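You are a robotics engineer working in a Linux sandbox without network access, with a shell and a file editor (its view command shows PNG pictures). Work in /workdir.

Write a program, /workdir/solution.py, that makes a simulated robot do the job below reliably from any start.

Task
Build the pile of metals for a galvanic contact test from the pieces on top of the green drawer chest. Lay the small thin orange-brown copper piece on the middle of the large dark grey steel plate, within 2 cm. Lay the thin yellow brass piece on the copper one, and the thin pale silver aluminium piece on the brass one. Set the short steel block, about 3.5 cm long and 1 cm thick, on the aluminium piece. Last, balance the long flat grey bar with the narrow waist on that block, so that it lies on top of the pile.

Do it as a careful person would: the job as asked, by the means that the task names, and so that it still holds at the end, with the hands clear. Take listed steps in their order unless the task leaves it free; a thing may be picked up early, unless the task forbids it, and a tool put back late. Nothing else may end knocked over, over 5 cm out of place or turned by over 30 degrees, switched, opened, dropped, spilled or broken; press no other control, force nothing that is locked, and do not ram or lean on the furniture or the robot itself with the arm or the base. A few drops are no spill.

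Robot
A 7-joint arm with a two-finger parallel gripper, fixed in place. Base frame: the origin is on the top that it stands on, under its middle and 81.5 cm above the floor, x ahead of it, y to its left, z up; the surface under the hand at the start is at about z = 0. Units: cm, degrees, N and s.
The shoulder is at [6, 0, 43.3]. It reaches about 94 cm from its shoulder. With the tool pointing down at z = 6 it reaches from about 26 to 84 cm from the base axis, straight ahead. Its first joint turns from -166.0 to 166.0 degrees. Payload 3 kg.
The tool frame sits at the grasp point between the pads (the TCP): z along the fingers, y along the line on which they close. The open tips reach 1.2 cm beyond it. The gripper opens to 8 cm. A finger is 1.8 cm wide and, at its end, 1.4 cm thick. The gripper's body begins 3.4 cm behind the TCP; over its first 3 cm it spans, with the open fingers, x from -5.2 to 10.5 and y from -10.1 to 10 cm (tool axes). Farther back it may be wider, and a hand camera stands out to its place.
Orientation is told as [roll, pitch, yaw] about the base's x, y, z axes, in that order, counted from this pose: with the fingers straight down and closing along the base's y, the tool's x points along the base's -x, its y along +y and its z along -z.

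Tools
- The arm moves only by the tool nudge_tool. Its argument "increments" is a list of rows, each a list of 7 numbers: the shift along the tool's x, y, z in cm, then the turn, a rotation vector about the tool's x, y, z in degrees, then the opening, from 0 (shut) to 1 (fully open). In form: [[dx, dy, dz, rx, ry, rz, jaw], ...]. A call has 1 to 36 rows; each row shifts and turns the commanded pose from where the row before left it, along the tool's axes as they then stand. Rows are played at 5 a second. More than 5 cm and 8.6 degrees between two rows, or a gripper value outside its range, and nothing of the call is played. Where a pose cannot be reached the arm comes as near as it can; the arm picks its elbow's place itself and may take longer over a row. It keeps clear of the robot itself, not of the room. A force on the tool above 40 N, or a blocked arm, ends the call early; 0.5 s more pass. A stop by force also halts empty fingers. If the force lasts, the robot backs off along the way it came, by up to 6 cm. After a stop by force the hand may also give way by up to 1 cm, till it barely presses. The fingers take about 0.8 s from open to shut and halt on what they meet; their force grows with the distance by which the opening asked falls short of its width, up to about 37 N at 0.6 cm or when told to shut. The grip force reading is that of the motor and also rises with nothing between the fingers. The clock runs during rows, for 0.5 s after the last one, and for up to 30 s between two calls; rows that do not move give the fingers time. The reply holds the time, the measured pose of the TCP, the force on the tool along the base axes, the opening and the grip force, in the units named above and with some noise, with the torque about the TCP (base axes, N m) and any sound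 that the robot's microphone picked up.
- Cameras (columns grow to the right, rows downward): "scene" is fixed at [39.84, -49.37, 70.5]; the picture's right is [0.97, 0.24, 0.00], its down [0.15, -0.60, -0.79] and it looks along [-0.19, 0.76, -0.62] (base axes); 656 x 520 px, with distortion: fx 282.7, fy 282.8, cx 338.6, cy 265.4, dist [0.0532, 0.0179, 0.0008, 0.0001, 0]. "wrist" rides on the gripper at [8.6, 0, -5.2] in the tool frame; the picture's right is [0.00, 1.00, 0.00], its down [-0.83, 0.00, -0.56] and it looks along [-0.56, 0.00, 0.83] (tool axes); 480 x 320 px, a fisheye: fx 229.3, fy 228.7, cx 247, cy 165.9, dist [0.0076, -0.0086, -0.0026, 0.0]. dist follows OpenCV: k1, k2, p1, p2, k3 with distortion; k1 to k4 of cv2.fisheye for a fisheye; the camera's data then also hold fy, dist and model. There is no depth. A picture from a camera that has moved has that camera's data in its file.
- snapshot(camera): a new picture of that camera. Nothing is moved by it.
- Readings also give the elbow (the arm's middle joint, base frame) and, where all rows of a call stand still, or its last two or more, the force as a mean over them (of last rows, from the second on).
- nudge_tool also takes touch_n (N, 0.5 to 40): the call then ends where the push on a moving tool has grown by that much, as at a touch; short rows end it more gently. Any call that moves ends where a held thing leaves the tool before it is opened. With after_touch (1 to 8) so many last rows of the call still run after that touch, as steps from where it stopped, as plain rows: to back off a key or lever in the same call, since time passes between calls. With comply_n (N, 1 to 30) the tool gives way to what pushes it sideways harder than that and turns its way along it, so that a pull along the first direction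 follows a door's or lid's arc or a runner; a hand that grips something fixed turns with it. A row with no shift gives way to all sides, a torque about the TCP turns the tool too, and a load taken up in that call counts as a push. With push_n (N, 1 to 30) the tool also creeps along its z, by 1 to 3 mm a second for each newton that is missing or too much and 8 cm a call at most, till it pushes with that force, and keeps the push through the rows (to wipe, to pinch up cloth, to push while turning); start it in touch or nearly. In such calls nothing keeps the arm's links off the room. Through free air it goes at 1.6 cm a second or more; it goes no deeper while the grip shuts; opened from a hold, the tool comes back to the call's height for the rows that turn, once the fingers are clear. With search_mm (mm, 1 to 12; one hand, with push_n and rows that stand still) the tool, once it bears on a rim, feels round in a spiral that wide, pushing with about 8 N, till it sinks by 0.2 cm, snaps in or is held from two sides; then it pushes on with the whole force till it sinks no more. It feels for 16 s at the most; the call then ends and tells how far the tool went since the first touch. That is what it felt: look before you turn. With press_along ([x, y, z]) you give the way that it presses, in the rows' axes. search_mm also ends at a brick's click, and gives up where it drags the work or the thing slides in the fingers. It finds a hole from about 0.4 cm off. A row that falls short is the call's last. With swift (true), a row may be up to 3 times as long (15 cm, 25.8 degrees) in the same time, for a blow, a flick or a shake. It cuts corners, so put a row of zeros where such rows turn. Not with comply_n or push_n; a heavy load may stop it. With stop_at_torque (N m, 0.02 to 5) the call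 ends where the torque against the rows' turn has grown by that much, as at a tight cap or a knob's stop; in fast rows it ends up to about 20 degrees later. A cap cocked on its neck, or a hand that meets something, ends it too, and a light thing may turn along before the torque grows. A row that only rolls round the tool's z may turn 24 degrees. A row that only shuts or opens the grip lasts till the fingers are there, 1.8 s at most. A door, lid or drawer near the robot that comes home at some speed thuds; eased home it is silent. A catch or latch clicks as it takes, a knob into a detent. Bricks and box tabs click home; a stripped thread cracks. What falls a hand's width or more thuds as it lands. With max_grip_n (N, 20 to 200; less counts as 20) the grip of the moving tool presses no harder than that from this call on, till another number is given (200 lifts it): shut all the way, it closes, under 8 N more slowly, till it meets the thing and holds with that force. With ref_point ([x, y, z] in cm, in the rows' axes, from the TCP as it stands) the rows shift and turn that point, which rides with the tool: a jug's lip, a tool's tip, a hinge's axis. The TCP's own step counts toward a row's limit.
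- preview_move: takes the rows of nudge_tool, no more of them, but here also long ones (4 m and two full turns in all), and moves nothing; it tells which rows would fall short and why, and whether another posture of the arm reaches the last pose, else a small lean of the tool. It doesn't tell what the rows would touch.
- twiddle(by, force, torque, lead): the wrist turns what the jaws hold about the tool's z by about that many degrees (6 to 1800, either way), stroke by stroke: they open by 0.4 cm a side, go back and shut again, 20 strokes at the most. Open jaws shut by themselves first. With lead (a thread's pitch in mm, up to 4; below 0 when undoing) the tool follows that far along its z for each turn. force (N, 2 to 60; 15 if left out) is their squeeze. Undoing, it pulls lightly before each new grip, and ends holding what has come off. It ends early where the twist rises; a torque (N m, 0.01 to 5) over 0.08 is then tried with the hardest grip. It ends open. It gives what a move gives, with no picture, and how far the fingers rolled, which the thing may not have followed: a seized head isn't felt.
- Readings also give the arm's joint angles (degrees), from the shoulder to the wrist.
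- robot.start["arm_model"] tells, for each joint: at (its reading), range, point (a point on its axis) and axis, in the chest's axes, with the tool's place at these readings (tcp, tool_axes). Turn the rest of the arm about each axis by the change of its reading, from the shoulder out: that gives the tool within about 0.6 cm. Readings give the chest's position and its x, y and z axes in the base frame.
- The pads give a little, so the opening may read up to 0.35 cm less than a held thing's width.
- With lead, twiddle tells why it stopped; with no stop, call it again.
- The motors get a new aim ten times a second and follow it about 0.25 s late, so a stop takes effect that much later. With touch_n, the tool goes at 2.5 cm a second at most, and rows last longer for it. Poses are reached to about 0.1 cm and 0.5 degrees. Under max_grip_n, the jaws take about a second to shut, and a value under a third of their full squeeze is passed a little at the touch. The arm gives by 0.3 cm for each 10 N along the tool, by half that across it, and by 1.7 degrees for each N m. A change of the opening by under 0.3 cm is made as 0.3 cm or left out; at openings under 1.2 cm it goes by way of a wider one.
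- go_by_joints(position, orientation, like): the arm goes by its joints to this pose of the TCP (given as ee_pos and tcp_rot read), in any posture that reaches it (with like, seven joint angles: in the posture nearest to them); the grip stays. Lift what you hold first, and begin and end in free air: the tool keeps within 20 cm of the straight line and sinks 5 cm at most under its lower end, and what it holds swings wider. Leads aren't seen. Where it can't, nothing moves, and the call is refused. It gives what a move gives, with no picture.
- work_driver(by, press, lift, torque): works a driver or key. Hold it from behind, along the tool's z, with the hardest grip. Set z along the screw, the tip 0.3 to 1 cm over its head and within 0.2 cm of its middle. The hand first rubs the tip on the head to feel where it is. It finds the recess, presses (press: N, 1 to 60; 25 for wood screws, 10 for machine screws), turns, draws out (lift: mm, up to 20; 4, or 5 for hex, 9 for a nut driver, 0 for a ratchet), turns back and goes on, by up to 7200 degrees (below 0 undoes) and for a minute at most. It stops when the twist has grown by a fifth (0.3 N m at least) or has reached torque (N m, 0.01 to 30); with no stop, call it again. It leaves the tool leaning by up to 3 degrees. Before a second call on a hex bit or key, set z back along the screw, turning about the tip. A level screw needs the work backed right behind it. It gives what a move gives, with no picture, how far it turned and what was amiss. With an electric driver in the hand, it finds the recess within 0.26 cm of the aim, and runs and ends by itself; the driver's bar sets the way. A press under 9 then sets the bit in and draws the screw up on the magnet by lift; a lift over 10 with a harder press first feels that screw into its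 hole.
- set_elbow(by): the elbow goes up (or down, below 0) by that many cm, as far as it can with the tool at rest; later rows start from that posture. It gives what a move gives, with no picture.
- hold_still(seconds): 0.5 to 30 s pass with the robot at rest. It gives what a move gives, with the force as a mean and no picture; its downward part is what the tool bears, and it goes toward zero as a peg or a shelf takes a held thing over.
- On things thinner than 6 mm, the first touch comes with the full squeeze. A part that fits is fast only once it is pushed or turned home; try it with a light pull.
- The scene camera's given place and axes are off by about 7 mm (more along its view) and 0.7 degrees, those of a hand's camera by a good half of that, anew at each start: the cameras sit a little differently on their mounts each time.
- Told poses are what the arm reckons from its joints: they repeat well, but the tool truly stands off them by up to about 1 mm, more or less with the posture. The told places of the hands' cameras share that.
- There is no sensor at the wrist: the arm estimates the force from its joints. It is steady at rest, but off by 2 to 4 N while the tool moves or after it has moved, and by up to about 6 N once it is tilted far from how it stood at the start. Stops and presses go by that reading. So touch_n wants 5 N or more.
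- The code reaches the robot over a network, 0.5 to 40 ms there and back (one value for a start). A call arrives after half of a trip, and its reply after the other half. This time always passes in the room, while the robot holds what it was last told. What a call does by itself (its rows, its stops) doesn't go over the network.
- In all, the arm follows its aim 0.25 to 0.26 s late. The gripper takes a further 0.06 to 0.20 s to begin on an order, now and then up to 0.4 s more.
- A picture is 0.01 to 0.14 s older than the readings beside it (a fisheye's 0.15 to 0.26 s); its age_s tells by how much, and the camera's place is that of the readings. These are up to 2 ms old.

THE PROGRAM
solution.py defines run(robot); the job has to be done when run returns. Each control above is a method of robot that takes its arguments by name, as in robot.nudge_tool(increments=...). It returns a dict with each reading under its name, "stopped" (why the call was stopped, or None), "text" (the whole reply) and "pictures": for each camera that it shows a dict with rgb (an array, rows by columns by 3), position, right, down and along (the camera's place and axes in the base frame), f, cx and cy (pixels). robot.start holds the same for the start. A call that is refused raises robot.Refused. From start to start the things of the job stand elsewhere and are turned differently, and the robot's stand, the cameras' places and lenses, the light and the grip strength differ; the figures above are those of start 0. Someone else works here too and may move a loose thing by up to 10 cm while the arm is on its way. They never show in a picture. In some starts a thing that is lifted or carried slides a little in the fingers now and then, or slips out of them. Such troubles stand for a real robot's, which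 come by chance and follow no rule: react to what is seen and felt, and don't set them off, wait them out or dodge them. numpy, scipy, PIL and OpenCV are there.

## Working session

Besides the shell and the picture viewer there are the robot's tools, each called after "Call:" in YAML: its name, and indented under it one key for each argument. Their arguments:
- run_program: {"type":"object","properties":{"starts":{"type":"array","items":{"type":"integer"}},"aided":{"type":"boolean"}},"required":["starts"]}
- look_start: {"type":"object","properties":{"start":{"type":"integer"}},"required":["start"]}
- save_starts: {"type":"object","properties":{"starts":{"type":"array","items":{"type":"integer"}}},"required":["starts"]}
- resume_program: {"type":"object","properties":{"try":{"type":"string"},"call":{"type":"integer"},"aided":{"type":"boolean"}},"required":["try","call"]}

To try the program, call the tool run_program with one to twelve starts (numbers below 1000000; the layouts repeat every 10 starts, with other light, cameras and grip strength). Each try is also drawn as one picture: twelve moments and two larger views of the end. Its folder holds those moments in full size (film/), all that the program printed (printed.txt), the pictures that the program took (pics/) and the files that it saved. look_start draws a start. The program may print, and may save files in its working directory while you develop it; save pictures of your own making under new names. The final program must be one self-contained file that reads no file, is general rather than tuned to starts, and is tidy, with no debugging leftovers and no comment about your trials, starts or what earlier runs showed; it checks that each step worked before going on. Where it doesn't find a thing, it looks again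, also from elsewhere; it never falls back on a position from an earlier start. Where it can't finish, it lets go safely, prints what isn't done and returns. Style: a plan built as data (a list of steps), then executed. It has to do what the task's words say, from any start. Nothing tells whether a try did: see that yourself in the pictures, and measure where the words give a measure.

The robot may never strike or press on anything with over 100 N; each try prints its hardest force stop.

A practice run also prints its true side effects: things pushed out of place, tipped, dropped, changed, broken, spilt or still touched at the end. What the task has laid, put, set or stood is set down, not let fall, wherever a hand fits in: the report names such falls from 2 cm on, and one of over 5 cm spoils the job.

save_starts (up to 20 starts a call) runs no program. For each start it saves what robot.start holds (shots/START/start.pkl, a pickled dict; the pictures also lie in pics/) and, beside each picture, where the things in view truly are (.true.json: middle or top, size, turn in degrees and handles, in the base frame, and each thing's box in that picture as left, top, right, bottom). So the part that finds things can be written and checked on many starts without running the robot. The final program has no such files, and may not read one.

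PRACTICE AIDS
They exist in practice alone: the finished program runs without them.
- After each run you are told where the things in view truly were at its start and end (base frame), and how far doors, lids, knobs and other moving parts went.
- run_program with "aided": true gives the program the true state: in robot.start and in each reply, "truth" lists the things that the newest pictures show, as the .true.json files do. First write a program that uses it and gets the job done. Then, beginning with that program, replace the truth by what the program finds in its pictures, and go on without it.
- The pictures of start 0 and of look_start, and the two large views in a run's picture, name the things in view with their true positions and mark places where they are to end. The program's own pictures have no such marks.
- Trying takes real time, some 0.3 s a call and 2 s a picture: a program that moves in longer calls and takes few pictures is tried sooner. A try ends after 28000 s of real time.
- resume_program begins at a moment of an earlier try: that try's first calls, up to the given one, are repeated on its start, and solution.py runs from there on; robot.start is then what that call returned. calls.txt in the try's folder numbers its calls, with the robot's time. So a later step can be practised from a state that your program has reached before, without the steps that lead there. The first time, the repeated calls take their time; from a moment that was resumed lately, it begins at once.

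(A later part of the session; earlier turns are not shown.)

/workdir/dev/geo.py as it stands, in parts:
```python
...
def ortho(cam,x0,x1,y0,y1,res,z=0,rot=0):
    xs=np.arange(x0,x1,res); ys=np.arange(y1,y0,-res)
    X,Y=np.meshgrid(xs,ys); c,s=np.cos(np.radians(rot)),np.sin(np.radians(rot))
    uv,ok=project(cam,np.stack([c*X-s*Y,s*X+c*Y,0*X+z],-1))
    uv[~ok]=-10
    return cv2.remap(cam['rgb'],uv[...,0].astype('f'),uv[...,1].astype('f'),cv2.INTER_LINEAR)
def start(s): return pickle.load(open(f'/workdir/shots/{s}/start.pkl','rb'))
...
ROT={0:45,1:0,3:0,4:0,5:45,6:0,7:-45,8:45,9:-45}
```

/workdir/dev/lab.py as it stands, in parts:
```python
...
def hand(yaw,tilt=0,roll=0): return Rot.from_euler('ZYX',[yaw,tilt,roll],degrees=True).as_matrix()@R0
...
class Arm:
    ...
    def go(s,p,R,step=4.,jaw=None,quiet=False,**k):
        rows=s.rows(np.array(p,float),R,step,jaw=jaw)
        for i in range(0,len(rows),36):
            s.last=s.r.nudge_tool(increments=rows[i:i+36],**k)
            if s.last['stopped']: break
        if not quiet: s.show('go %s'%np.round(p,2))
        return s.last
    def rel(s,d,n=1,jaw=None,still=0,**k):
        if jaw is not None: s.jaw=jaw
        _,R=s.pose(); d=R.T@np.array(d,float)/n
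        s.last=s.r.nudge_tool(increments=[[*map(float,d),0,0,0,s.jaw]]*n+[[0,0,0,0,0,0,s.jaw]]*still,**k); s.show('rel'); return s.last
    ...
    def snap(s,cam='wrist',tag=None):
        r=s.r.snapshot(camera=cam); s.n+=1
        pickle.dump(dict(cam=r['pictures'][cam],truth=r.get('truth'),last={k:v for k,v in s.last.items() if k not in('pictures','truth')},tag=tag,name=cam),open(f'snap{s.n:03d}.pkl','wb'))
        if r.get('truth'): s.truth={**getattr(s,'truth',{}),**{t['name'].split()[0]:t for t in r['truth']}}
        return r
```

```bash
cd /workdir && cat > solution.py <<'EOF'
import sys; sys.path.insert(0,'/workdir/dev')
from lab import *
def run(robot):
    a=Arm(robot)
    pickle.dump(robot.start,open('start.pkl','wb'))
    a.snap()
    cu=[t for t in robot.start['truth'] if t['name'].startswith('copper')][0]
    th=round((cu['yaw']+90)/45)*45
    dy=5 if abs(cu['centre'][0]-45.7)<.3 else 0
    C=Rot.from_euler('z',th,degrees=True).as_matrix()
    P=lambda x,y,z: C@[x,y+dy,z]
    a.go(P(46,4,24),hand(0),quiet=True)
    prev=0
    for x,y,z,psi in ((46,12,24,-90),(68,12,24,-90),(66,4,24,0),(46,4,26,0),(44,-6,24,90),(68,-2,24,90),(62,4,24,180),(42,4,26,180)):
        if abs(psi+th-prev)>120: a.go(P(46,4,24),hand((psi+th+prev)/2),quiet=True)
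        prev=psi+th
        a.go(P(x,y,z),hand(psi+th)); a.rel([0,0,0]); a.snap(tag='survey')
EOF
```

```text
(no output)
```

Call:
run_program:
  starts: [0,1,3,4,5,6,7,8,9]
  aided: true

```text
start 0: the program ran to its end; ended at 25 s after 26 calls; force stops 0; side effects: none; picture: runs/004_start0/film.png
truly, at the start (base frame, cm): copper coupon middle [48.1, 35.9, 0.2], turned -45.0 degrees; mould base plate middle [8.6, 35.6, 0.4], turned -3.0 degrees; brass coupon middle [36.3, 20.1, 0.2], turned -119.0 degrees; aluminium coupon middle [26.6, 9.1, 0.2], turned -99.0 degrees; gauge block middle [15.2, 45.6, 0.5], turned 49.0 degrees; tensile bar middle [34.1, 44.6, 0.2], turned 142.0 degrees; tape measure middle [24.4, 48.2, 3.3], turned 144.0 degrees; specimen archive drawer A2 middle [46.3, 39.4, -11.1], slid to 0.0 (shut 0.0, open 33.5)
truly, at the end (base frame, cm): copper coupon middle [48.1, 35.9, 0.2], turned -45.0 degrees; mould base plate middle [8.6, 35.6, 0.4], turned -3.0 degrees; brass coupon middle [36.3, 20.1, 0.2], turned -119.0 degrees; aluminium coupon middle [26.6, 9.1, 0.2], turned -99.0 degrees; gauge block middle [15.2, 45.6, 0.5], turned 49.0 degrees; tensile bar middle [34.1, 44.6, 0.2], turned 142.0 degrees; tape measure middle [24.4, 48.2, 3.3], turned 144.0 degrees; specimen archive drawer A2 middle [46.3, 39.4, -11.1], slid to 0.0 (shut 0.0, open 33.5)
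truly, parts that move: specimen archive drawer A2 slides from 0 (shut) to 335 (open) mm: 0 at the start, 0 to 0 on the way, 0 at the end
go [24.04 41.01 24.  ] -> [23.99, 41.01, 23.96] [0.2, -0.1, -45.3] F [0.6, -1.6, -0.4] w 7.99 0.1 [66, 4, 0, 148, 0, 29, 112] None t 3.0
rel -> [24.01, 41.0, 23.98] [0.2, 0.0, -45.1] F [0.73, -1.58, -0.46] w 7.99 0.1 [66, 4, 0, 148, 0, 29, 112] None t 3.8
go [39.6  56.57 24.  ] -> [39.61, 56.63, 23.9] [-0.3, -0.1, -45.0] F [-0.6, 0.3, -0.7] w 7.99 0.0 [62, 32, -3, 102, 2, 46, 103] None t 5.5
rel -> [39.56, 56.6, 23.91] [0.0, -0.1, -45.0] F [-0.44, 0.44, -0.77] w 7.99 0.0 [62, 32, -3, 102, 2, 46, 103] None t 6.2
go [43.84 49.5  24.  ] -> [43.85, 49.5, 24.08] [0.1, 0.3, 45.5] F [-0.4, 0.4, -0.4] w 7.99 0.0 [41, 28, 12, 111, -8, 43, 12] None t 9.2
rel -> [43.86, 49.52, 24.09] [0.0, 0.3, 45.3] F [-0.59, 0.33, 0.66] w 7.99 0.1 [41, 28, 12, 111, -8, 43, 13] None t 9.9
go [29.7  35.36 26.  ] -> [29.61, 35.28, 25.92] [0.1, -0.2, 44.8] F [-0.5, 0.0, 0.4] w 7.99 0.0 [40, -3, 17, 152, 2, 31, 10] None t 11.7
rel -> [29.62, 35.35, 25.93] [0.0, 0.0, 44.8] F [-0.52, -0.28, -0.17] w 7.99 0.2 [40, -3, 17, 152, 2, 31, 10] None t 12.4
go [35.36 26.87 24.  ] -> [35.44, 26.85, 23.9] [-0.3, -0.4, 135.1] F [-0.6, 0.6, -0.7] w 7.99 0.1 [36, -3, 6, 157, 2, 26, -94] None t 15.4
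rel -> [35.43, 26.87, 23.9] [-0.3, -0.4, 134.9] F [-0.55, 0.76, -0.5] w 7.99 0.1 [36, -3, 6, 157, 2, 26, -94] None t 16.1
go [49.5  46.67 24.  ] -> [49.38, 46.75, 23.98] [0.3, 0.3, 135.1] F [-0.3, -0.8, -0.1] w 7.99 0.2 [42, 29, 6, 107, -4, 44, -85] None t 18.1
rel -> [49.37, 46.7, 23.97] [0.0, 0.2, 135.1] F [-0.24, -1.09, -1.06] w 7.99 0.0 [42, 29, 6, 108, -4, 44, -85] None t 18.8
go [41.01 46.67 24.  ] -> [41.02, 46.69, 23.94] [0.2, -0.1, -134.9] F [0.0, -1.0, 0.4] w 7.99 0.0 [30, 23, 23, 120, -14, 40, -162] None t 21.8
rel -> [41.07, 46.63, 23.97] [0.2, -0.1, -134.9] F [-0.01, -0.89, -0.07] w 7.99 0.1 [30, 23, 23, 120, -14, 40, -162] None t 22.5
go [26.87 32.53 26.  ] -> [26.85, 32.52, 26.03] [0.1, 0.2, -135.0] F [-0.1, -0.1, -0.1] w 7.99 0.0 [29, -10, 30, 158, 10, 30, -174] None t 24.2
rel -> [26.88, 32.55, 26.02] [0.2, -0.1, -134.9] F [-0.06, -0.29, -0.51] w 7.99 0.1 [29, -10, 30, 158, 9, 31, -174] None t 25.0

start 1: the program ran to its end; ended at 26 s after 26 calls; force stops 0; side effects: none; picture: runs/004_start1/film.png
truly, at the start (base frame, cm): copper coupon middle [34.4, -8.3, 0.2], turned -90.0 degrees; mould base plate middle [52.5, 16.8, 0.4], turned 171.0 degrees; brass coupon middle [46.0, -8.8, 0.2], turned -146.0 degrees; aluminium coupon middle [35.7, 12.1, 0.2], turned -32.0 degrees; gauge block middle [25.7, -5.1, 0.5], turned 143.0 degrees; tensile bar middle [63.4, -7.8, 0.2], turned -46.0 degrees; tape measure middle [72.6, -12.7, 3.3], turned -43.0 degrees; specimen archive drawer A2 middle [60.6, -4.9, -11.1], slid to 0.0 (shut 0.0, open 33.5)
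truly, at the end (base frame, cm): copper coupon middle [34.4, -8.3, 0.2], turned -90.0 degrees; mould base plate middle [52.5, 16.8, 0.4], turned 171.0 degrees; brass coupon middle [46.0, -8.8, 0.2], turned -146.0 degrees; aluminium coupon middle [35.7, 12.1, 0.2], turned -32.0 degrees; gauge block middle [25.7, -5.1, 0.5], turned 143.0 degrees; tensile bar middle [63.4, -7.8, 0.2], turned -46.0 degrees; tape measure middle [72.6, -12.7, 3.3], turned -43.0 degrees; specimen archive drawer A2 middle [60.6, -4.9, -11.1], slid to 0.0 (shut 0.0, open 33.5)
truly, parts that move: specimen archive drawer A2 slides from 0 (shut) to 335 (open) mm: 0 at the start, 0 to 0 on the way, 0 at the end
go [46. 12. 24.] -> [45.94, 12.03, 24.0] [0.1, 0.2, -90.1] F [-0.9, -0.1, -1.5] w 7.99 0.1 [4, -1, 13, 153, 1, 27, 106] None t 4.5
rel -> [45.94, 12.02, 24.0] [0.1, 0.2, -89.9] F [-0.93, -0.12, -1.52] w 7.99 0.1 [4, -1, 13, 153, 1, 27, 106] None t 5.2
go [68. 12. 24.] -> [68.11, 11.89, 23.88] [-0.4, 0.1, -89.9] F [-1.5, 0.2, -0.5] w 7.99 0.0 [4, 29, 8, 108, -5, 44, 104] None t 6.9
rel -> [68.04, 11.9, 23.89] [-0.1, 0.1, -89.9] F [-1.28, 0.39, -0.53] w 7.99 0.0 [4, 29, 8, 109, -5, 43, 104] None t 7.7
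go [66.  4. 24.] -> [66.03, 4.04, 24.05] [-0.3, 0.3, 0.0] F [-0.7, 1.1, -0.6] w 7.99 0.1 [-18, 26, 22, 116, -15, 42, 14] None t 10.7
rel -> [66.04, 4.05, 24.06] [-0.3, 0.3, 0.0] F [-0.62, 1.31, -0.83] w 7.99 0.1 [-18, 26, 23, 116, -15, 42, 14] None t 11.4
go [46.  4. 26.] -> [45.93, 4.01, 25.95] [0.1, 0.0, -0.2] F [0.4, 1.3, -1.0] w 7.99 0.2 [-20, -7, 27, 156, 6, 30, 1] None t 13.3
rel -> [45.97, 4.02, 25.95] [0.1, 0.1, -0.1] F [0.4, 1.25, -0.94] w 7.99 0.2 [-20, -7, 27, 156, 6, 31, 1] None t 14.0
go [44. -6. 24.] -> [44.02, -6.0, 24.0] [0.0, -0.4, 90.0] F [-0.6, 3.2, 0.0] w 7.99 0.0 [-18, -5, 9, 159, 3, 26, -101] None t 17.0
rel -> [44.02, -6.0, 24.01] [0.0, -0.3, 89.7] F [-0.59, 3.16, -0.06] w 7.99 0.1 [-18, -5, 10, 159, 3, 26, -101] None t 17.7
go [68. -2. 24.] -> [67.91, -1.9, 24.07] [0.3, 0.2, 90.2] F [-1.5, 0.5, -0.7] w 7.99 0.1 [-15, 27, 14, 112, -10, 43, -86] None t 19.6
rel -> [67.92, -1.9, 24.06] [0.0, 0.2, 90.2] F [-1.51, 0.03, -0.28] w 7.99 0.1 [-15, 27, 14, 112, -10, 42, -86] None t 20.3
go [62.  4. 24.] -> [62.04, 3.96, 24.04] [0.3, 0.2, -179.8] F [0.5, 0.9, -0.2] w 7.99 0.0 [-28, 22, 32, 124, -19, 38, -163] None t 23.3
rel -> [62.04, 3.96, 24.04] [0.3, 0.1, -180.0] F [0.42, 0.86, -0.06] w 7.99 0.0 [-28, 22, 32, 124, -19, 38, -163] None t 24.0
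go [42.  4. 26.] -> [41.93, 3.99, 25.98] [-0.3, 0.2, -180.0] F [0.2, 1.1, -0.9] w 7.99 0.2 [-26, -15, 36, 162, 18, 31, -187] None t 25.7
rel -> [42.0, 4.04, 25.99] [-0.3, -0.1, -179.9] F [-0.15, 0.62, -0.68] w 7.99 0.0 [-26, -15, 36, 162, 18, 31, -186] None t 26.4

start 3: the program ran to its end; ended at 27 s after 26 calls; force stops 0; side effects: none; picture: runs/004_start3/film.png
truly, at the start (base frame, cm): copper coupon middle [45.7, -10.3, 0.2], turned -90.0 degrees; mould base plate middle [29.6, 9.7, 0.4], turned -17.0 degrees; brass coupon middle [30.1, -9.2, 0.2], turned -75.0 degrees; aluminium coupon middle [27.6, -1.6, 0.2], turned 3.0 degrees; gauge block middle [49.8, 24.8, 0.5], turned 45.0 degrees; tensile bar middle [60.9, 18.6, 0.2], turned 37.0 degrees; tape measure middle [67.0, 27.0, 3.3], turned 39.0 degrees; specimen archive drawer A2 middle [60.6, 0.1, -11.1], slid to 0.0 (shut 0.0, open 33.5); steel coupon middle [46.5, -5.9, -12.5], turned 80.0 degrees
truly, at the end (base frame, cm): copper coupon middle [45.7, -10.3, 0.2], turned -90.0 degrees; mould base plate middle [29.6, 9.7, 0.4], turned -17.0 degrees; brass coupon middle [30.1, -9.2, 0.2], turned -75.0 degrees; aluminium coupon middle [27.6, -1.6, 0.2], turned 3.0 degrees; gauge block middle [49.8, 24.8, 0.5], turned 45.0 degrees; tensile bar middle [60.9, 18.6, 0.2], turned 37.0 degrees; tape measure middle [67.0, 27.0, 3.3], turned 39.0 degrees; steel coupon middle [46.5, -5.9, -12.5], turned 80.0 degrees; specimen archive drawer A2 middle [60.6, 0.1, -11.1], slid to 0.0 (shut 0.0, open 33.5); steel coupon middle [26.8, -5.8, -12.5], turned 71.0 degrees
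truly, parts that move: specimen archive drawer A2 slides from 0 (shut) to 335 (open) mm: 0 at the start, 0 to 0 on the way, 0 at the end
go [46. 17. 24.] -> [46.01, 16.93, 23.98] [0.1, 0.3, -90.3] F [0.4, -1.7, 0.1] w 7.99 0.0 [12, 2, 10, 150, 0, 28, 113] None t 3.9
rel -> [46.03, 16.95, 24.01] [0.1, 0.3, -90.1] F [0.33, -1.24, -0.13] w 7.99 0.0 [12, 2, 10, 150, 0, 28, 113] None t 4.7
go [68. 17. 24.] -> [68.02, 17.03, 23.86] [-0.2, -0.1, -90.1] F [-0.4, -0.8, 1.6] w 7.99 0.0 [10, 30, 6, 106, -4, 44, 108] None t 6.5
rel -> [67.97, 17.04, 23.89] [0.0, -0.1, -90.1] F [-0.76, -0.69, 2.11] w 7.99 0.1 [10, 30, 6, 106, -4, 44, 108] None t 7.2
go [66.  9. 24.] -> [66.02, 9.0, 24.14] [-0.1, -0.1, 0.5] F [0.0, 0.1, 0.9] w 7.99 0.1 [-12, 26, 21, 115, -14, 42, 17] None t 10.2
rel -> [66.03, 8.99, 24.12] [-0.1, 0.0, 0.3] F [0.52, 0.36, 1.21] w 7.99 0.1 [-12, 26, 21, 114, -14, 42, 18] None t 10.9
go [46.  9. 26.] -> [46.0, 8.99, 26.0] [-0.1, 0.2, 0.3] F [0.1, -0.6, 1.3] w 7.99 0.0 [-13, -5, 27, 154, 5, 31, 9] None t 12.8
rel -> [46.0, 8.99, 26.0] [-0.1, 0.3, 0.3] F [0.15, -0.43, 1.33] w 7.99 0.1 [-13, -5, 27, 154, 5, 31, 9] None t 13.6
go [44. -1. 24.] -> [43.98, -0.92, 24.0] [-0.1, -0.1, 89.9] F [-0.4, 1.3, 0.2] w 7.99 0.1 [-11, -6, 10, 160, 3, 26, -93] None t 16.5
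rel -> [43.94, -0.95, 23.98] [-0.1, 0.0, 89.7] F [-0.66, 0.78, 0.86] w 7.99 0.1 [-11, -6, 10, 160, 2, 26, -93] None t 17.3
go [68.  3. 24.] -> [68.0, 2.98, 24.0] [0.0, -0.1, 89.7] F [-0.3, 0.0, 0.7] w 7.99 0.1 [-8, 27, 12, 112, -8, 42, -82] None t 19.4
rel -> [67.99, 2.98, 24.0] [-0.1, -0.2, 89.7] F [-0.33, 0.01, 0.61] w 7.99 0.1 [-8, 27, 12, 112, -8, 42, -82] None t 20.1
go [62.  9. 24.] -> [62.05, 8.87, 24.05] [0.2, 0.1, -179.6] F [0.9, -1.0, 0.6] w 7.99 0.1 [-21, 22, 30, 123, -18, 38, -159] None t 23.1
rel -> [62.02, 8.92, 24.02] [0.1, 0.1, -179.8] F [0.82, -1.08, 0.2] w 7.99 0.0 [-21, 22, 30, 123, -18, 38, -159] None t 23.9
go [42.  9. 26.] -> [41.98, 8.93, 26.04] [-0.3, -0.1, -179.9] F [-0.2, 0.1, 1.2] w 7.99 0.1 [-19, -13, 36, 161, 16, 31, -178] None t 25.8
rel -> [41.99, 8.92, 26.04] [-0.2, -0.2, -179.9] F [-0.08, 0.08, 1.23] w 7.99 0.1 [-19, -13, 36, 161, 16, 31, -177] None t 26.5

start 4: the program ran to its end; ended at 29 s after 26 calls; force stops 0; side effects: none; picture: runs/004_start4/film.png
truly, at the start (base frame, cm): copper coupon middle [37.6, -11.2, 0.2], turned -90.0 degrees; mould base plate middle [43.6, 20.9, 0.4], turned -147.0 degrees; brass coupon middle [29.0, -15.6, 0.2], turned 134.0 degrees; aluminium coupon middle [26.9, -1.6, 0.2], turned 146.0 degrees; gauge block middle [27.0, 22.1, 0.5], turned -166.0 degrees; tensile bar middle [51.5, -4.9, 0.2], turned 161.0 degrees; tape measure middle [41.1, -4.7, 3.3], turned 164.0 degrees
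truly, at the end (base frame, cm): copper coupon middle [37.6, -11.2, 0.2], turned -90.0 degrees; mould base plate middle [43.6, 20.9, 0.4], turned -147.0 degrees; brass coupon middle [29.0, -15.6, 0.2], turned 134.0 degrees; aluminium coupon middle [26.9, -1.6, 0.2], turned 146.0 degrees; gauge block middle [27.0, 22.1, 0.5], turned -166.0 degrees; tensile bar middle [51.5, -4.9, 0.2], turned 161.0 degrees; tape measure middle [41.1, -4.7, 3.3], turned 164.0 degrees; specimen archive drawer A2 middle [60.6, -4.8, -11.1], slid to 0.0 (shut 0.0, open 33.5)
truly, parts that move: specimen archive drawer A2 slides from 0 (shut) to 335 (open) mm: 0 at the start, 0 to 0 on the way, 0 at the end
go [46. 12. 24.] -> [45.98, 12.09, 24.01] [0.2, -0.2, -90.1] F [0.3, -1.6, 1.9] w 8.0 0.1 [-17, -1, 34, 153, 0, 27, 107] None t 6.2
rel -> [45.98, 12.06, 24.0] [0.2, -0.2, -89.9] F [0.33, -1.51, 1.9] w 8.0 0.0 [-17, -1, 34, 153, 0, 27, 106] None t 7.7
go [68. 12. 24.] -> [68.0, 12.0, 23.9] [-0.2, 0.3, -90.3] F [-0.6, -0.6, 1.0] w 8.0 0.1 [-14, 32, 27, 108, -19, 45, 114] None t 9.6
rel -> [68.02, 12.01, 23.9] [-0.1, 0.1, -90.3] F [-0.05, 0.82, 1.32] w 8.0 0.1 [-14, 32, 27, 108, -20, 45, 114] None t 10.3
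go [66.  4. 24.] -> [66.02, 3.97, 24.01] [0.1, 0.1, 0.2] F [1.7, 0.1, 2.4] w 8.0 0.0 [-38, 32, 43, 115, -31, 45, 24] None t 13.5
rel -> [66.03, 4.0, 24.01] [0.1, 0.0, 0.1] F [1.61, 0.29, 2.68] w 8.0 0.0 [-38, 32, 43, 115, -31, 45, 24] None t 14.2
go [46.  4. 26.] -> [45.93, 3.96, 26.03] [0.1, -0.2, 0.1] F [2.2, 1.0, 0.5] w 8.0 0.0 [-53, -12, 62, 155, 21, 32, -10] None t 15.9
rel -> [45.95, 3.99, 26.05] [0.1, 0.0, 0.1] F [1.84, 0.67, 0.09] w 8.0 0.1 [-53, -12, 62, 155, 21, 33, -9] None t 16.7
go [44. -6. 24.] -> [44.07, -5.99, 23.98] [0.1, 0.1, 90.2] F [-0.2, 1.5, 1.5] w 8.0 0.1 [-46, -6, 40, 159, 9, 27, -105] None t 19.6
rel -> [44.06, -5.99, 23.98] [0.2, 0.2, 89.9] F [-0.24, 1.55, 1.48] w 8.0 0.0 [-47, -6, 40, 159, 9, 27, -105] None t 20.3
go [68. -2. 24.] -> [67.96, -2.02, 24.1] [0.4, 0.2, 89.9] F [1.0, 0.0, 1.9] w 8.0 0.0 [-34, 32, 34, 110, -25, 46, -76] None t 22.3
rel -> [67.95, -2.02, 24.09] [0.0, -0.1, 89.9] F [0.39, 0.53, 1.06] w 8.0 0.0 [-34, 32, 34, 111, -24, 45, -76] None t 23.0
go [62.  4. 24.] -> [61.94, 4.03, 23.94] [0.3, 0.3, -179.8] F [0.5, 0.9, 2.6] w 8.0 0.2 [-49, 31, 54, 123, -38, 44, -151] None t 26.0
rel -> [61.95, 4.02, 23.94] [0.3, 0.2, -180.0] F [0.57, 0.54, 2.52] w 8.0 0.0 [-49, 31, 54, 123, -38, 44, -151] None t 26.7
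go [42.  4. 26.] -> [41.97, 3.94, 25.98] [0.0, 0.3, -180.0] F [1.8, -0.5, 1.4] w 8.0 0.0 [-118, 24, 116, 161, -38, 36, -147] None t 28.5
rel -> [42.02, 3.94, 25.97] [-0.1, 0.1, -180.0] F [1.35, -0.59, 1.83] w 8.0 0.1 [-117, 24, 116, 161, -38, 36, -147] None t 29.2

start 5: the program ran to its end; ended at 25 s after 26 calls; force stops 0; side effects: none; picture: runs/004_start5/film.png
truly, at the start (base frame, cm): copper coupon middle [59.2, 49.4, 0.2], turned -45.0 degrees; mould base plate middle [32.1, 45.7, 0.4], turned 90.0 degrees; brass coupon middle [24.1, 17.5, 0.2], turned -96.0 degrees; aluminium coupon middle [21.6, 38.1, 0.2], turned 32.0 degrees; gauge block middle [10.6, 19.9, 0.5], turned -131.0 degrees; tensile bar middle [39.4, 61.7, 0.2], turned 163.0 degrees; tape measure middle [29.0, 61.6, 3.3], turned 166.0 degrees; specimen archive drawer A2 middle [46.3, 39.4, -11.1], slid to 0.0 (shut 0.0, open 33.5)
truly, at the end (base frame, cm): copper coupon middle [59.2, 49.4, 0.2], turned -45.0 degrees; mould base plate middle [32.1, 45.7, 0.4], turned 90.0 degrees; brass coupon middle [24.1, 17.5, 0.2], turned -96.0 degrees; aluminium coupon middle [21.6, 38.1, 0.2], turned 32.0 degrees; gauge block middle [10.6, 19.9, 0.5], turned -131.0 degrees; tensile bar middle [39.4, 61.7, 0.2], turned 163.0 degrees; tape measure middle [29.0, 61.6, 3.3], turned 166.0 degrees; specimen archive drawer A2 middle [46.3, 39.4, -11.1], slid to 0.0 (shut 0.0, open 33.5)
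truly, parts that move: specimen archive drawer A2 slides from 0 (shut) to 335 (open) mm: 0 at the start, 0 to 0 on the way, 0 at the end
go [24.04 41.01 24.  ] -> [24.03, 41.03, 23.98] [-0.3, -0.1, -45.3] F [0.8, -0.6, -1.1] w 7.99 0.1 [68, 4, -2, 147, 0, 29, 111] None t 3.2
rel -> [24.02, 41.03, 23.98] [-0.3, 0.0, -45.1] F [0.92, -0.58, -0.83] w 7.99 0.1 [68, 4, -2, 147, 0, 29, 111] None t 3.9
go [39.6  56.57 24.  ] -> [39.68, 56.53, 24.01] [-0.1, -0.1, -45.0] F [1.1, -0.5, -1.0] w 7.99 0.1 [64, 32, -5, 102, 4, 46, 102] None t 5.6
rel -> [39.7, 56.53, 24.1] [0.2, 0.0, -45.0] F [0.89, -0.29, -1.17] w 7.99 0.0 [64, 32, -5, 102, 4, 46, 102] None t 6.3
go [43.84 49.5  24.  ] -> [43.81, 49.51, 24.0] [0.0, -0.3, 45.3] F [-0.7, 1.1, -0.9] w 7.99 0.0 [43, 27, 10, 111, -7, 42, 12] None t 9.3
rel -> [43.82, 49.52, 24.01] [-0.1, -0.3, 45.0] F [-0.8, 1.01, -1.04] w 7.99 0.0 [43, 27, 10, 111, -7, 42, 12] None t 10.0
go [29.7  35.36 26.  ] -> [29.65, 35.31, 26.07] [0.0, -0.1, 44.9] F [0.4, 1.1, -0.3] w 7.99 0.0 [42, -3, 15, 152, 2, 31, 10] None t 11.7
rel -> [29.69, 35.35, 26.05] [0.0, 0.1, 44.9] F [0.59, 1.43, -0.46] w 7.99 0.1 [42, -3, 15, 151, 1, 32, 10] None t 12.4
go [35.36 26.87 24.  ] -> [35.43, 26.92, 24.03] [0.3, 0.0, 135.1] F [-1.2, 1.2, -0.5] w 7.99 0.0 [38, -3, 4, 156, 1, 27, -93] None t 15.3
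rel -> [35.41, 26.94, 24.03] [0.3, 0.0, 134.9] F [-1.1, 1.18, -0.47] w 7.99 0.0 [38, -3, 4, 156, 0, 27, -93] None t 16.0
go [49.5  46.67 24.  ] -> [49.42, 46.7, 24.01] [0.1, 0.1, 134.9] F [-0.4, -0.5, 0.1] w 7.99 0.1 [44, 29, 4, 107, -3, 44, -86] None t 18.0
rel -> [49.41, 46.65, 24.02] [-0.2, 0.0, 134.9] F [-0.43, -0.4, 0.45] w 7.99 0.0 [44, 29, 4, 108, -3, 43, -86] None t 18.7
go [41.01 46.67 24.  ] -> [41.04, 46.67, 24.1] [0.0, 0.2, -134.7] F [0.6, 1.1, -0.1] w 7.99 0.0 [32, 23, 21, 120, -13, 39, -163] None t 21.6
rel -> [41.03, 46.69, 24.08] [0.0, 0.2, -134.8] F [0.72, 1.22, 0.01] w 7.99 0.0 [32, 23, 21, 120, -13, 39, -163] None t 22.3
go [26.87 32.53 26.  ] -> [26.93, 32.4, 25.98] [-0.1, 0.1, -134.9] F [-1.0, 0.9, 0.1] w 7.99 0.0 [31, -10, 28, 159, 9, 30, -175] None t 24.0
rel -> [26.97, 32.43, 25.97] [-0.1, -0.1, -134.9] F [-0.87, 0.94, 0.15] w 7.99 0.1 [31, -10, 28, 158, 9, 31, -174] None t 24.7

start 6: the program ran to its end; ended at 28 s after 26 calls; force stops 0; side effects: none; picture: runs/004_start6/film.png
truly, at the start (base frame, cm): copper coupon middle [74.2, -8.8, 0.2], turned -90.0 degrees; mould base plate middle [50.7, -11.0, 0.4], turned -1.0 degrees; brass coupon middle [25.7, 2.4, 0.2], turned -34.0 degrees; aluminium coupon middle [27.6, 8.4, 0.2], turned 9.0 degrees; gauge block middle [35.4, 1.8, 0.5], turned 17.0 degrees; tensile bar middle [73.1, 13.6, 0.2], turned 57.0 degrees
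truly, at the end (base frame, cm): copper coupon middle [74.2, -8.8, 0.2], turned -90.0 degrees; mould base plate middle [50.7, -11.0, 0.4], turned -1.0 degrees; brass coupon middle [25.7, 2.4, 0.2], turned -34.0 degrees; aluminium coupon middle [27.6, 8.4, 0.2], turned 9.0 degrees; gauge block middle [35.4, 1.8, 0.5], turned 17.0 degrees; tensile bar middle [73.1, 13.6, 0.2], turned 57.0 degrees; specimen archive drawer A2 middle [60.6, -4.9, -11.1], slid to 0.0 (shut 0.0, open 33.5); steel coupon middle [26.8, -10.8, -12.5], turned 71.0 degrees
truly, parts that move: specimen archive drawer A2 slides from 0 (shut) to 335 (open) mm: 0 at the start, 0 to 0 on the way, 0 at the end
go [46. 12. 24.] -> [46.07, 12.0, 24.03] [0.1, 0.0, -90.1] F [0.3, 0.6, -1.5] w 7.99 0.1 [-13, -1, 30, 153, 1, 27, 106] None t 5.4
rel -> [46.07, 11.99, 24.04] [0.1, 0.0, -89.9] F [0.34, 0.43, -1.41] w 7.99 0.1 [-13, -1, 30, 153, 1, 27, 106] None t 6.1
go [68. 12. 24.] -> [67.93, 11.94, 23.88] [0.0, 0.0, -89.9] F [1.3, -0.2, -0.2] w 7.99 0.1 [-11, 30, 23, 109, -17, 44, 112] None t 8.0
rel -> [67.91, 11.95, 23.91] [0.1, 0.0, -89.9] F [1.39, -0.29, -0.3] w 7.99 0.0 [-11, 30, 23, 109, -17, 44, 112] None t 8.7
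go [66.  4. 24.] -> [65.98, 4.02, 24.08] [0.0, 0.1, 0.0] F [1.6, 0.3, -1.2] w 7.99 0.0 [-34, 31, 40, 115, -28, 44, 22] None t 11.7
rel -> [65.99, 4.07, 24.05] [0.0, 0.1, -0.2] F [1.23, 0.79, -1.36] w 7.99 0.1 [-34, 31, 39, 115, -28, 44, 22] None t 12.4
go [46.  4. 26.] -> [46.02, 3.86, 26.02] [0.1, -0.1, -0.2] F [1.2, 1.0, -0.3] w 7.99 0.1 [-46, -10, 54, 155, 16, 32, -6] None t 14.2
rel -> [46.06, 3.9, 26.05] [0.0, 0.1, -0.2] F [0.8, 0.85, -0.19] w 7.99 0.2 [-46, -10, 54, 155, 16, 32, -5] None t 14.9
go [44. -6. 24.] -> [44.02, -5.91, 24.04] [-0.1, 0.2, 90.4] F [1.8, 0.7, 0.7] w 7.99 0.1 [-39, -6, 32, 159, 7, 26, -104] None t 18.0
rel -> [44.03, -5.91, 24.03] [-0.1, 0.3, 90.2] F [1.76, 0.48, 0.5] w 7.99 0.1 [-39, -6, 32, 159, 7, 26, -104] None t 18.7
go [68. -2. 24.] -> [67.95, -2.04, 23.93] [0.3, -0.3, 90.2] F [0.1, -0.3, 0.1] w 7.99 0.1 [-30, 30, 30, 111, -21, 44, -79] None t 20.7
rel -> [67.98, -2.03, 23.95] [0.0, -0.3, 90.2] F [0.02, -0.47, -0.11] w 7.99 0.0 [-30, 30, 30, 111, -21, 44, -79] None t 21.4
go [62.  4. 24.] -> [62.02, 4.02, 23.97] [0.1, 0.0, 179.9] F [1.4, 0.3, 0.4] w 7.99 0.2 [-45, 28, 49, 123, -33, 42, -154] None t 24.4
rel -> [62.04, 4.02, 23.97] [0.0, -0.1, 179.7] F [1.37, 0.27, 0.42] w 7.99 0.1 [-45, 29, 49, 123, -33, 42, -153] None t 25.1
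go [42.  4. 26.] -> [41.98, 3.93, 26.02] [-0.1, 0.3, -179.8] F [1.5, -0.3, 0.1] w 7.99 0.1 [-46, -22, 60, 161, 34, 35, -198] None t 27.0
rel -> [42.0, 3.95, 26.04] [0.0, 0.1, -179.8] F [1.41, -0.25, -0.16] w 7.99 0.0 [-46, -22, 60, 161, 34, 35, -198] None t 27.7

start 7: the program ran to its end; ended at 28 s after 27 calls; force stops 0; side effects: none; picture: runs/004_start7/film.png
truly, at the start (base frame, cm): copper coupon middle [50.6, -56.1, 0.2], turned -135.0 degrees; mould base plate middle [40.7, -20.8, 0.4], turned 142.0 degrees; brass coupon middle [5.2, -21.8, 0.2], turned -145.0 degrees; aluminium coupon middle [14.7, -34.6, 0.2], turned -140.0 degrees; gauge block middle [33.7, -32.0, 0.5], turned 169.0 degrees; tensile bar middle [54.8, -40.3, 0.2], turned 147.0 degrees; tape measure middle [44.8, -37.6, 3.3], turned 150.0 degrees; specimen archive drawer A2 middle [39.4, -46.3, -11.1], slid to 0.0 (shut 0.0, open 33.5)
truly, at the end (base frame, cm): copper coupon middle [50.6, -56.1, 0.2], turned -135.0 degrees; mould base plate middle [40.7, -20.8, 0.4], turned 142.0 degrees; brass coupon middle [5.2, -21.8, 0.2], turned -145.0 degrees; aluminium coupon middle [14.7, -34.6, 0.2], turned -140.0 degrees; gauge block middle [33.7, -32.0, 0.5], turned 169.0 degrees; tensile bar middle [54.8, -40.3, 0.2], turned 147.0 degrees; tape measure middle [44.8, -37.6, 3.3], turned 150.0 degrees; specimen archive drawer A2 middle [39.4, -46.3, -11.1], slid to 0.0 (shut 0.0, open 33.5)
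truly, parts that move: specimen archive drawer A2 slides from 0 (shut) to 335 (open) mm: 0 at the start, 0 to 0 on the way, 0 at the end
go [ 41.01 -24.04  24.  ] -> [41.08, -23.98, 24.07] [0.1, -0.4, -135.2] F [1.0, 0.0, 0.6] w 7.99 0.1 [-42, 0, 8, 152, -1, 28, 102] None t 6.0
rel -> [41.06, -23.99, 24.06] [0.1, -0.3, -135.0] F [1.0, 0.0, 0.62] w 7.99 0.1 [-42, 0, 8, 152, -1, 28, 101] None t 6.8
go [ 56.57 -39.6   24.  ] -> [56.61, -39.65, 23.85] [-0.3, 0.1, -134.9] F [-0.4, 1.4, -0.2] w 7.99 0.1 [-45, 30, 7, 106, -5, 44, 100] None t 8.5
rel -> [56.56, -39.63, 23.89] [-0.1, 0.1, -134.9] F [0.07, 2.28, 0.46] w 7.99 0.0 [-45, 30, 7, 106, -5, 44, 100] None t 9.3
go [ 49.5  -43.84  24.  ] -> [49.51, -43.81, 24.05] [0.0, 0.0, -44.6] F [1.6, -0.7, 1.7] w 7.99 0.1 [-67, 28, 23, 112, -16, 43, 10] None t 12.2
rel -> [49.51, -43.81, 24.06] [0.0, 0.0, -44.9] F [1.52, -0.69, 1.8] w 7.99 0.0 [-67, 28, 23, 112, -16, 43, 10] None t 13.0
go [ 35.36 -29.7   26.  ] -> [35.4, -29.66, 26.01] [0.0, -0.2, -44.9] F [2.4, -0.8, -0.1] w 7.99 0.1 [-72, -4, 28, 153, 4, 31, -3] None t 14.7
rel -> [35.4, -29.65, 25.98] [0.0, 0.0, -45.4] F [2.5, -0.81, 1.21] w 7.99 0.0 [-72, -4, 28, 153, 4, 31, -3] None t 15.5
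go [ 26.87 -35.36  24.  ] -> [26.88, -35.42, 23.9] [0.1, -0.3, 45.2] F [0.5, 1.5, 0.6] w 7.99 0.0 [-72, -1, 13, 154, 1, 27, -106] None t 18.4
rel -> [26.87, -35.41, 23.91] [0.1, -0.3, 45.0] F [0.86, 1.29, 0.54] w 7.99 0.1 [-72, -1, 13, 154, 1, 27, -105] None t 19.2
go [ 46.67 -49.5   24.  ] -> [46.84, -49.43, 24.01] [0.0, 0.0, 45.0] F [0.4, 2.0, -1.8] w 7.99 0.0 [-65, 31, 16, 106, -11, 44, -88] None t 21.1
rel -> [46.74, -49.42, 23.98] [-0.2, 0.0, 45.0] F [1.17, 2.15, -0.03] w 7.99 0.0 [-65, 30, 16, 107, -11, 44, -88] None t 21.9
go [ 46.67 -41.01  24.  ] -> [46.62, -41.03, 24.03] [0.3, 0.0, 134.9] F [1.3, -3.6, 0.4] w 7.99 0.0 [-79, 25, 35, 121, -22, 40, -165] None t 24.8
rel -> [46.66, -40.93, 24.01] [0.4, 0.0, 135.1] F [1.74, -2.2, 0.22] w 7.99 0.2 [-79, 25, 34, 121, -22, 40, -165] None t 25.5
go [ 32.53 -26.87  26.  ] -> [32.47, -26.98, 25.97] [-0.1, 0.0, 135.1] F [0.2, 0.1, 1.3] w 7.99 0.0 [-86, -13, 44, 160, 18, 31, -194] None t 27.3
rel -> [32.56, -27.02, 25.99] [-0.1, -0.1, 135.1] F [1.06, 1.42, 0.98] w 7.99 0.0 [-86, -13, 44, 159, 18, 32, -193] None t 28.0

start 8: the program ran to its end; ended at 26 s after 26 calls; force stops 0; side effects: none; picture: runs/004_start8/film.png
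truly, at the start (base frame, cm): copper coupon middle [59.0, 45.2, 0.2], turned -45.0 degrees; mould base plate middle [23.5, 39.0, 0.4], turned -146.0 degrees; brass coupon middle [43.0, 25.7, 0.2], turned -173.0 degrees; aluminium coupon middle [27.8, 3.6, 0.2], turned -92.0 degrees; gauge block middle [34.7, 26.9, 0.5], turned 176.0 degrees; tensile bar middle [44.4, 64.7, 0.2], turned -2.0 degrees; wiring sheet middle [-23.6, 56.0, 31.9], its own corners [[-41.1, 60.7, 32.1], [-22.4, 38.1, 30.0], [-6.6, 51.8, 28.5], [-25.0, 74.1, 32.3]], 100% lying open; specimen archive drawer A1 middle [11.5, 4.6, -11.1], slid to 0.0 (shut 0.0, open 33.5)
truly, at the end (base frame, cm): copper coupon middle [59.0, 45.2, 0.2], turned -45.0 degrees; mould base plate middle [23.5, 39.0, 0.4], turned -146.0 degrees; brass coupon middle [43.0, 25.7, 0.2], turned -173.0 degrees; aluminium coupon middle [27.8, 3.6, 0.2], turned -92.0 degrees; gauge block middle [34.7, 26.9, 0.5], turned 176.0 degrees; tensile bar middle [44.4, 64.7, 0.2], turned -2.0 degrees; specimen archive drawer A2 middle [46.3, 39.4, -11.1], slid to 0.0 (shut 0.0, open 33.5)
truly, parts that move: specimen archive drawer A1 slides from 0 (shut) to 335 (open) mm: 0 at the start, 0 to 0 on the way, 0 at the end; specimen archive drawer A2 slides from 0 (shut) to 335 (open) mm: 0 at the start, 0 to 0 on the way, 0 at the end
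go [24.04 41.01 24.  ] -> [23.9, 41.03, 23.89] [0.0, -0.2, -45.2] F [0.7, -0.8, 1.1] w 8.0 0.2 [50, 4, 16, 148, -2, 29, 114] None t 3.7
rel -> [23.94, 41.04, 23.93] [0.0, -0.1, -44.9] F [0.74, -0.82, 1.09] w 8.0 0.0 [50, 4, 16, 148, -2, 29, 113] None t 4.5
go [39.6  56.57 24.  ] -> [39.71, 56.54, 23.99] [-0.3, -0.1, -44.9] F [-1.4, 0.0, 1.7] w 8.0 0.1 [49, 33, 11, 102, -8, 46, 109] None t 6.2
rel -> [39.66, 56.5, 24.0] [0.0, -0.1, -44.9] F [-1.07, -0.14, 1.73] w 8.0 0.0 [49, 33, 11, 102, -8, 46, 109] None t 7.0
go [43.84 49.5  24.  ] -> [43.86, 49.55, 24.05] [0.2, -0.3, 45.1] F [-2.2, 1.8, 0.8] w 8.0 0.0 [28, 30, 26, 111, -18, 43, 19] None t 9.9
rel -> [43.86, 49.55, 24.03] [0.2, -0.2, 44.8] F [-2.49, 1.95, 0.91] w 8.0 0.0 [28, 30, 26, 111, -18, 43, 20] None t 10.6
go [29.7  35.36 26.  ] -> [29.67, 35.31, 26.04] [-0.1, 0.0, 44.8] F [-0.2, 0.7, 0.7] w 8.0 0.1 [22, -3, 35, 152, 4, 31, 9] None t 12.5
rel -> [29.7, 35.34, 26.04] [-0.1, 0.1, 44.8] F [-0.18, 0.68, 0.66] w 8.0 0.2 [22, -3, 35, 151, 4, 31, 9] None t 13.2
go [35.36 26.87 24.  ] -> [35.33, 26.86, 23.97] [-0.1, -0.2, 135.2] F [-2.8, 0.3, 0.8] w 8.0 0.0 [21, -4, 22, 157, 3, 27, -95] None t 16.2
rel -> [35.32, 26.88, 23.99] [0.0, -0.1, 135.0] F [-2.75, 0.33, 0.8] w 8.0 0.1 [21, -4, 22, 157, 3, 27, -95] None t 16.9
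go [49.5  46.67 24.  ] -> [49.45, 46.73, 23.97] [0.1, -0.1, 135.0] F [-0.9, 0.6, 1.5] w 8.0 0.1 [29, 31, 20, 107, -14, 45, -79] None t 19.0
rel -> [49.45, 46.73, 23.96] [0.0, -0.1, 134.9] F [-0.8, 0.65, 1.45] w 8.0 0.0 [29, 31, 20, 107, -14, 44, -79] None t 19.8
go [41.01 46.67 24.  ] -> [41.0, 46.69, 23.98] [0.2, 0.3, -134.7] F [-0.4, 0.6, 0.9] w 8.0 0.0 [16, 27, 38, 119, -25, 41, -155] None t 22.7
rel -> [41.03, 46.64, 23.97] [0.1, 0.3, -135.0] F [-0.65, 0.87, 0.84] w 8.0 0.1 [16, 27, 38, 120, -25, 41, -155] None t 23.4
go [26.87 32.53 26.  ] -> [26.91, 32.39, 26.1] [-0.1, 0.1, -135.1] F [0.5, 1.2, 2.0] w 8.0 0.1 [11, -13, 50, 158, 19, 32, -181] None t 25.2
rel -> [26.92, 32.55, 26.12] [0.0, -0.1, -135.0] F [-0.03, 0.8, 2.3] w 8.0 0.0 [11, -13, 50, 158, 18, 32, -181] None t 25.9

start 9: the program ran to its end; ended at 28 s after 27 calls; force stops 0; side effects: none; picture: runs/004_start9/film.png
truly, at the start (base frame, cm): copper coupon middle [39.9, -61.4, 0.2], turned -135.0 degrees; mould base plate middle [30.9, -47.0, 0.4], turned 171.0 degrees; brass coupon middle [30.8, -24.2, 0.2], turned -166.0 degrees; aluminium coupon middle [15.1, -18.8, 0.2], turned -21.0 degrees; gauge block middle [24.3, -6.9, 0.5], turned 75.0 degrees; tensile bar middle [38.0, -31.4, 0.2], turned -178.0 degrees; tape measure middle [28.2, -34.8, 3.3], turned -176.0 degrees
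truly, at the end (base frame, cm): copper coupon middle [39.9, -61.4, 0.2], turned -135.0 degrees; mould base plate middle [30.9, -47.0, 0.4], turned 171.0 degrees; brass coupon middle [30.8, -24.2, 0.2], turned -166.0 degrees; aluminium coupon middle [15.1, -18.8, 0.2], turned -21.0 degrees; gauge block middle [24.3, -6.9, 0.5], turned 75.0 degrees; tensile bar middle [38.0, -31.4, 0.2], turned -178.0 degrees; tape measure middle [28.2, -34.8, 3.3], turned -176.0 degrees; specimen archive drawer A2 middle [39.4, -46.3, -11.1], slid to 0.0 (shut 0.0, open 33.5)
truly, parts that move: specimen archive drawer A2 slides from 0 (shut) to 335 (open) mm: 0 at the start, 0 to 0 on the way, 0 at the end
go [ 41.01 -24.04  24.  ] -> [41.0, -24.02, 24.06] [0.0, 0.3, -135.0] F [-2.7, 0.8, 0.4] w 7.99 0.0 [-28, 0, -6, 152, 1, 28, 100] None t 6.1
rel -> [40.98, -24.03, 24.06] [0.0, 0.3, -134.8] F [-2.65, 0.78, 0.4] w 7.99 0.0 [-28, 0, -6, 152, 1, 28, 100] None t 6.8
go [ 56.57 -39.6   24.  ] -> [56.59, -39.68, 23.92] [-0.1, -0.2, -135.2] F [-2.4, 1.6, 0.8] w 7.99 0.0 [-33, 30, -6, 106, 4, 44, 95] None t 8.6
rel -> [56.59, -39.66, 23.96] [0.0, -0.2, -135.2] F [-2.54, 1.33, 0.76] w 7.99 0.1 [-33, 30, -6, 106, 4, 44, 95] None t 9.3
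go [ 49.5  -43.84  24.  ] -> [49.47, -43.85, 24.02] [-0.2, -0.1, -44.9] F [-2.6, 1.9, -0.2] w 7.99 0.1 [-54, 26, 9, 112, -6, 42, 4] None t 12.3
rel -> [49.47, -43.84, 24.02] [-0.2, -0.1, -44.8] F [-2.59, 1.73, -0.08] w 7.99 0.1 [-54, 26, 9, 112, -6, 42, 4] None t 13.0
go [ 35.36 -29.7   26.  ] -> [35.34, -29.7, 25.97] [-0.1, 0.0, -44.9] F [-2.2, 2.3, -0.6] w 7.99 0.0 [-55, -4, 10, 153, 1, 31, -1] None t 14.9
rel -> [35.33, -29.71, 25.98] [-0.1, 0.1, -44.9] F [-2.15, 2.1, -0.62] w 7.99 0.1 [-55, -4, 10, 153, 1, 31, -1] None t 15.6
go [ 26.87 -35.36  24.  ] -> [26.86, -35.28, 23.96] [-0.1, -0.3, 45.1] F [-3.1, -0.3, 0.2] w 7.99 0.1 [-56, -2, -3, 154, 0, 27, -105] None t 18.5
rel -> [26.88, -35.3, 23.92] [0.0, -0.3, 44.9] F [-3.02, -0.48, 0.8] w 7.99 0.1 [-56, -2, -3, 154, 0, 27, -105] None t 19.2
go [ 46.67 -49.5   24.  ] -> [46.7, -49.49, 24.0] [0.1, 0.2, 44.8] F [-1.6, 1.2, 1.2] w 7.99 0.1 [-53, 30, 2, 107, -2, 44, -94] None t 21.1
rel -> [46.65, -49.44, 23.99] [-0.1, 0.2, 44.8] F [-1.72, 1.33, 1.2] w 7.99 0.2 [-53, 29, 2, 107, -2, 44, -94] None t 21.9
go [ 46.67 -41.01  24.  ] -> [46.62, -41.02, 24.01] [-0.1, 0.0, 135.0] F [-2.3, -1.1, 0.0] w 7.99 0.1 [-65, 22, 19, 121, -11, 38, -173] None t 24.8
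rel -> [46.69, -41.07, 24.01] [-0.1, 0.0, 135.0] F [-2.06, -1.15, -0.26] w 7.99 0.1 [-64, 22, 19, 121, -11, 39, -173] None t 25.5
go [ 32.53 -26.87  26.  ] -> [32.4, -26.87, 25.99] [-0.2, 0.2, 135.0] F [-3.9, 1.1, 1.1] w 7.99 0.1 [-66, -11, 22, 160, 8, 30, -186] None t 27.2
rel -> [32.44, -26.91, 26.0] [-0.1, 0.0, 135.0] F [-4.22, 1.16, 0.97] w 7.99 0.1 [-66, -11, 22, 160, 8, 30, -186] None t 27.9
```

```bash
cd /workdir/dev
cat > v2.py <<'EOF'
from geo import *
import sys,glob
for s,name in ((5,'a'),(4,'b')):
    ims=[]
    for f in sorted(glob.glob(f'/workdir/runs/004_start{s}/snap*.pkl'))[1:]:
        d=pickle.load(open(f,'rb'))
        im=ortho(d['cam'],5,90,-24,34,0.12,rot=ROT[s%10])[:,:,::-1].copy()
        im=np.clip((im/255.)**0.7*330,0,255).astype('uint8'); ims.append(im)
    cv2.imwrite(f'/workdir/view/{name}.png',np.vstack([np.hstack(ims[i:i+2]) for i in range(0,8,2)]))
EOF
python3 v2.py
```

```text
(no output)
```

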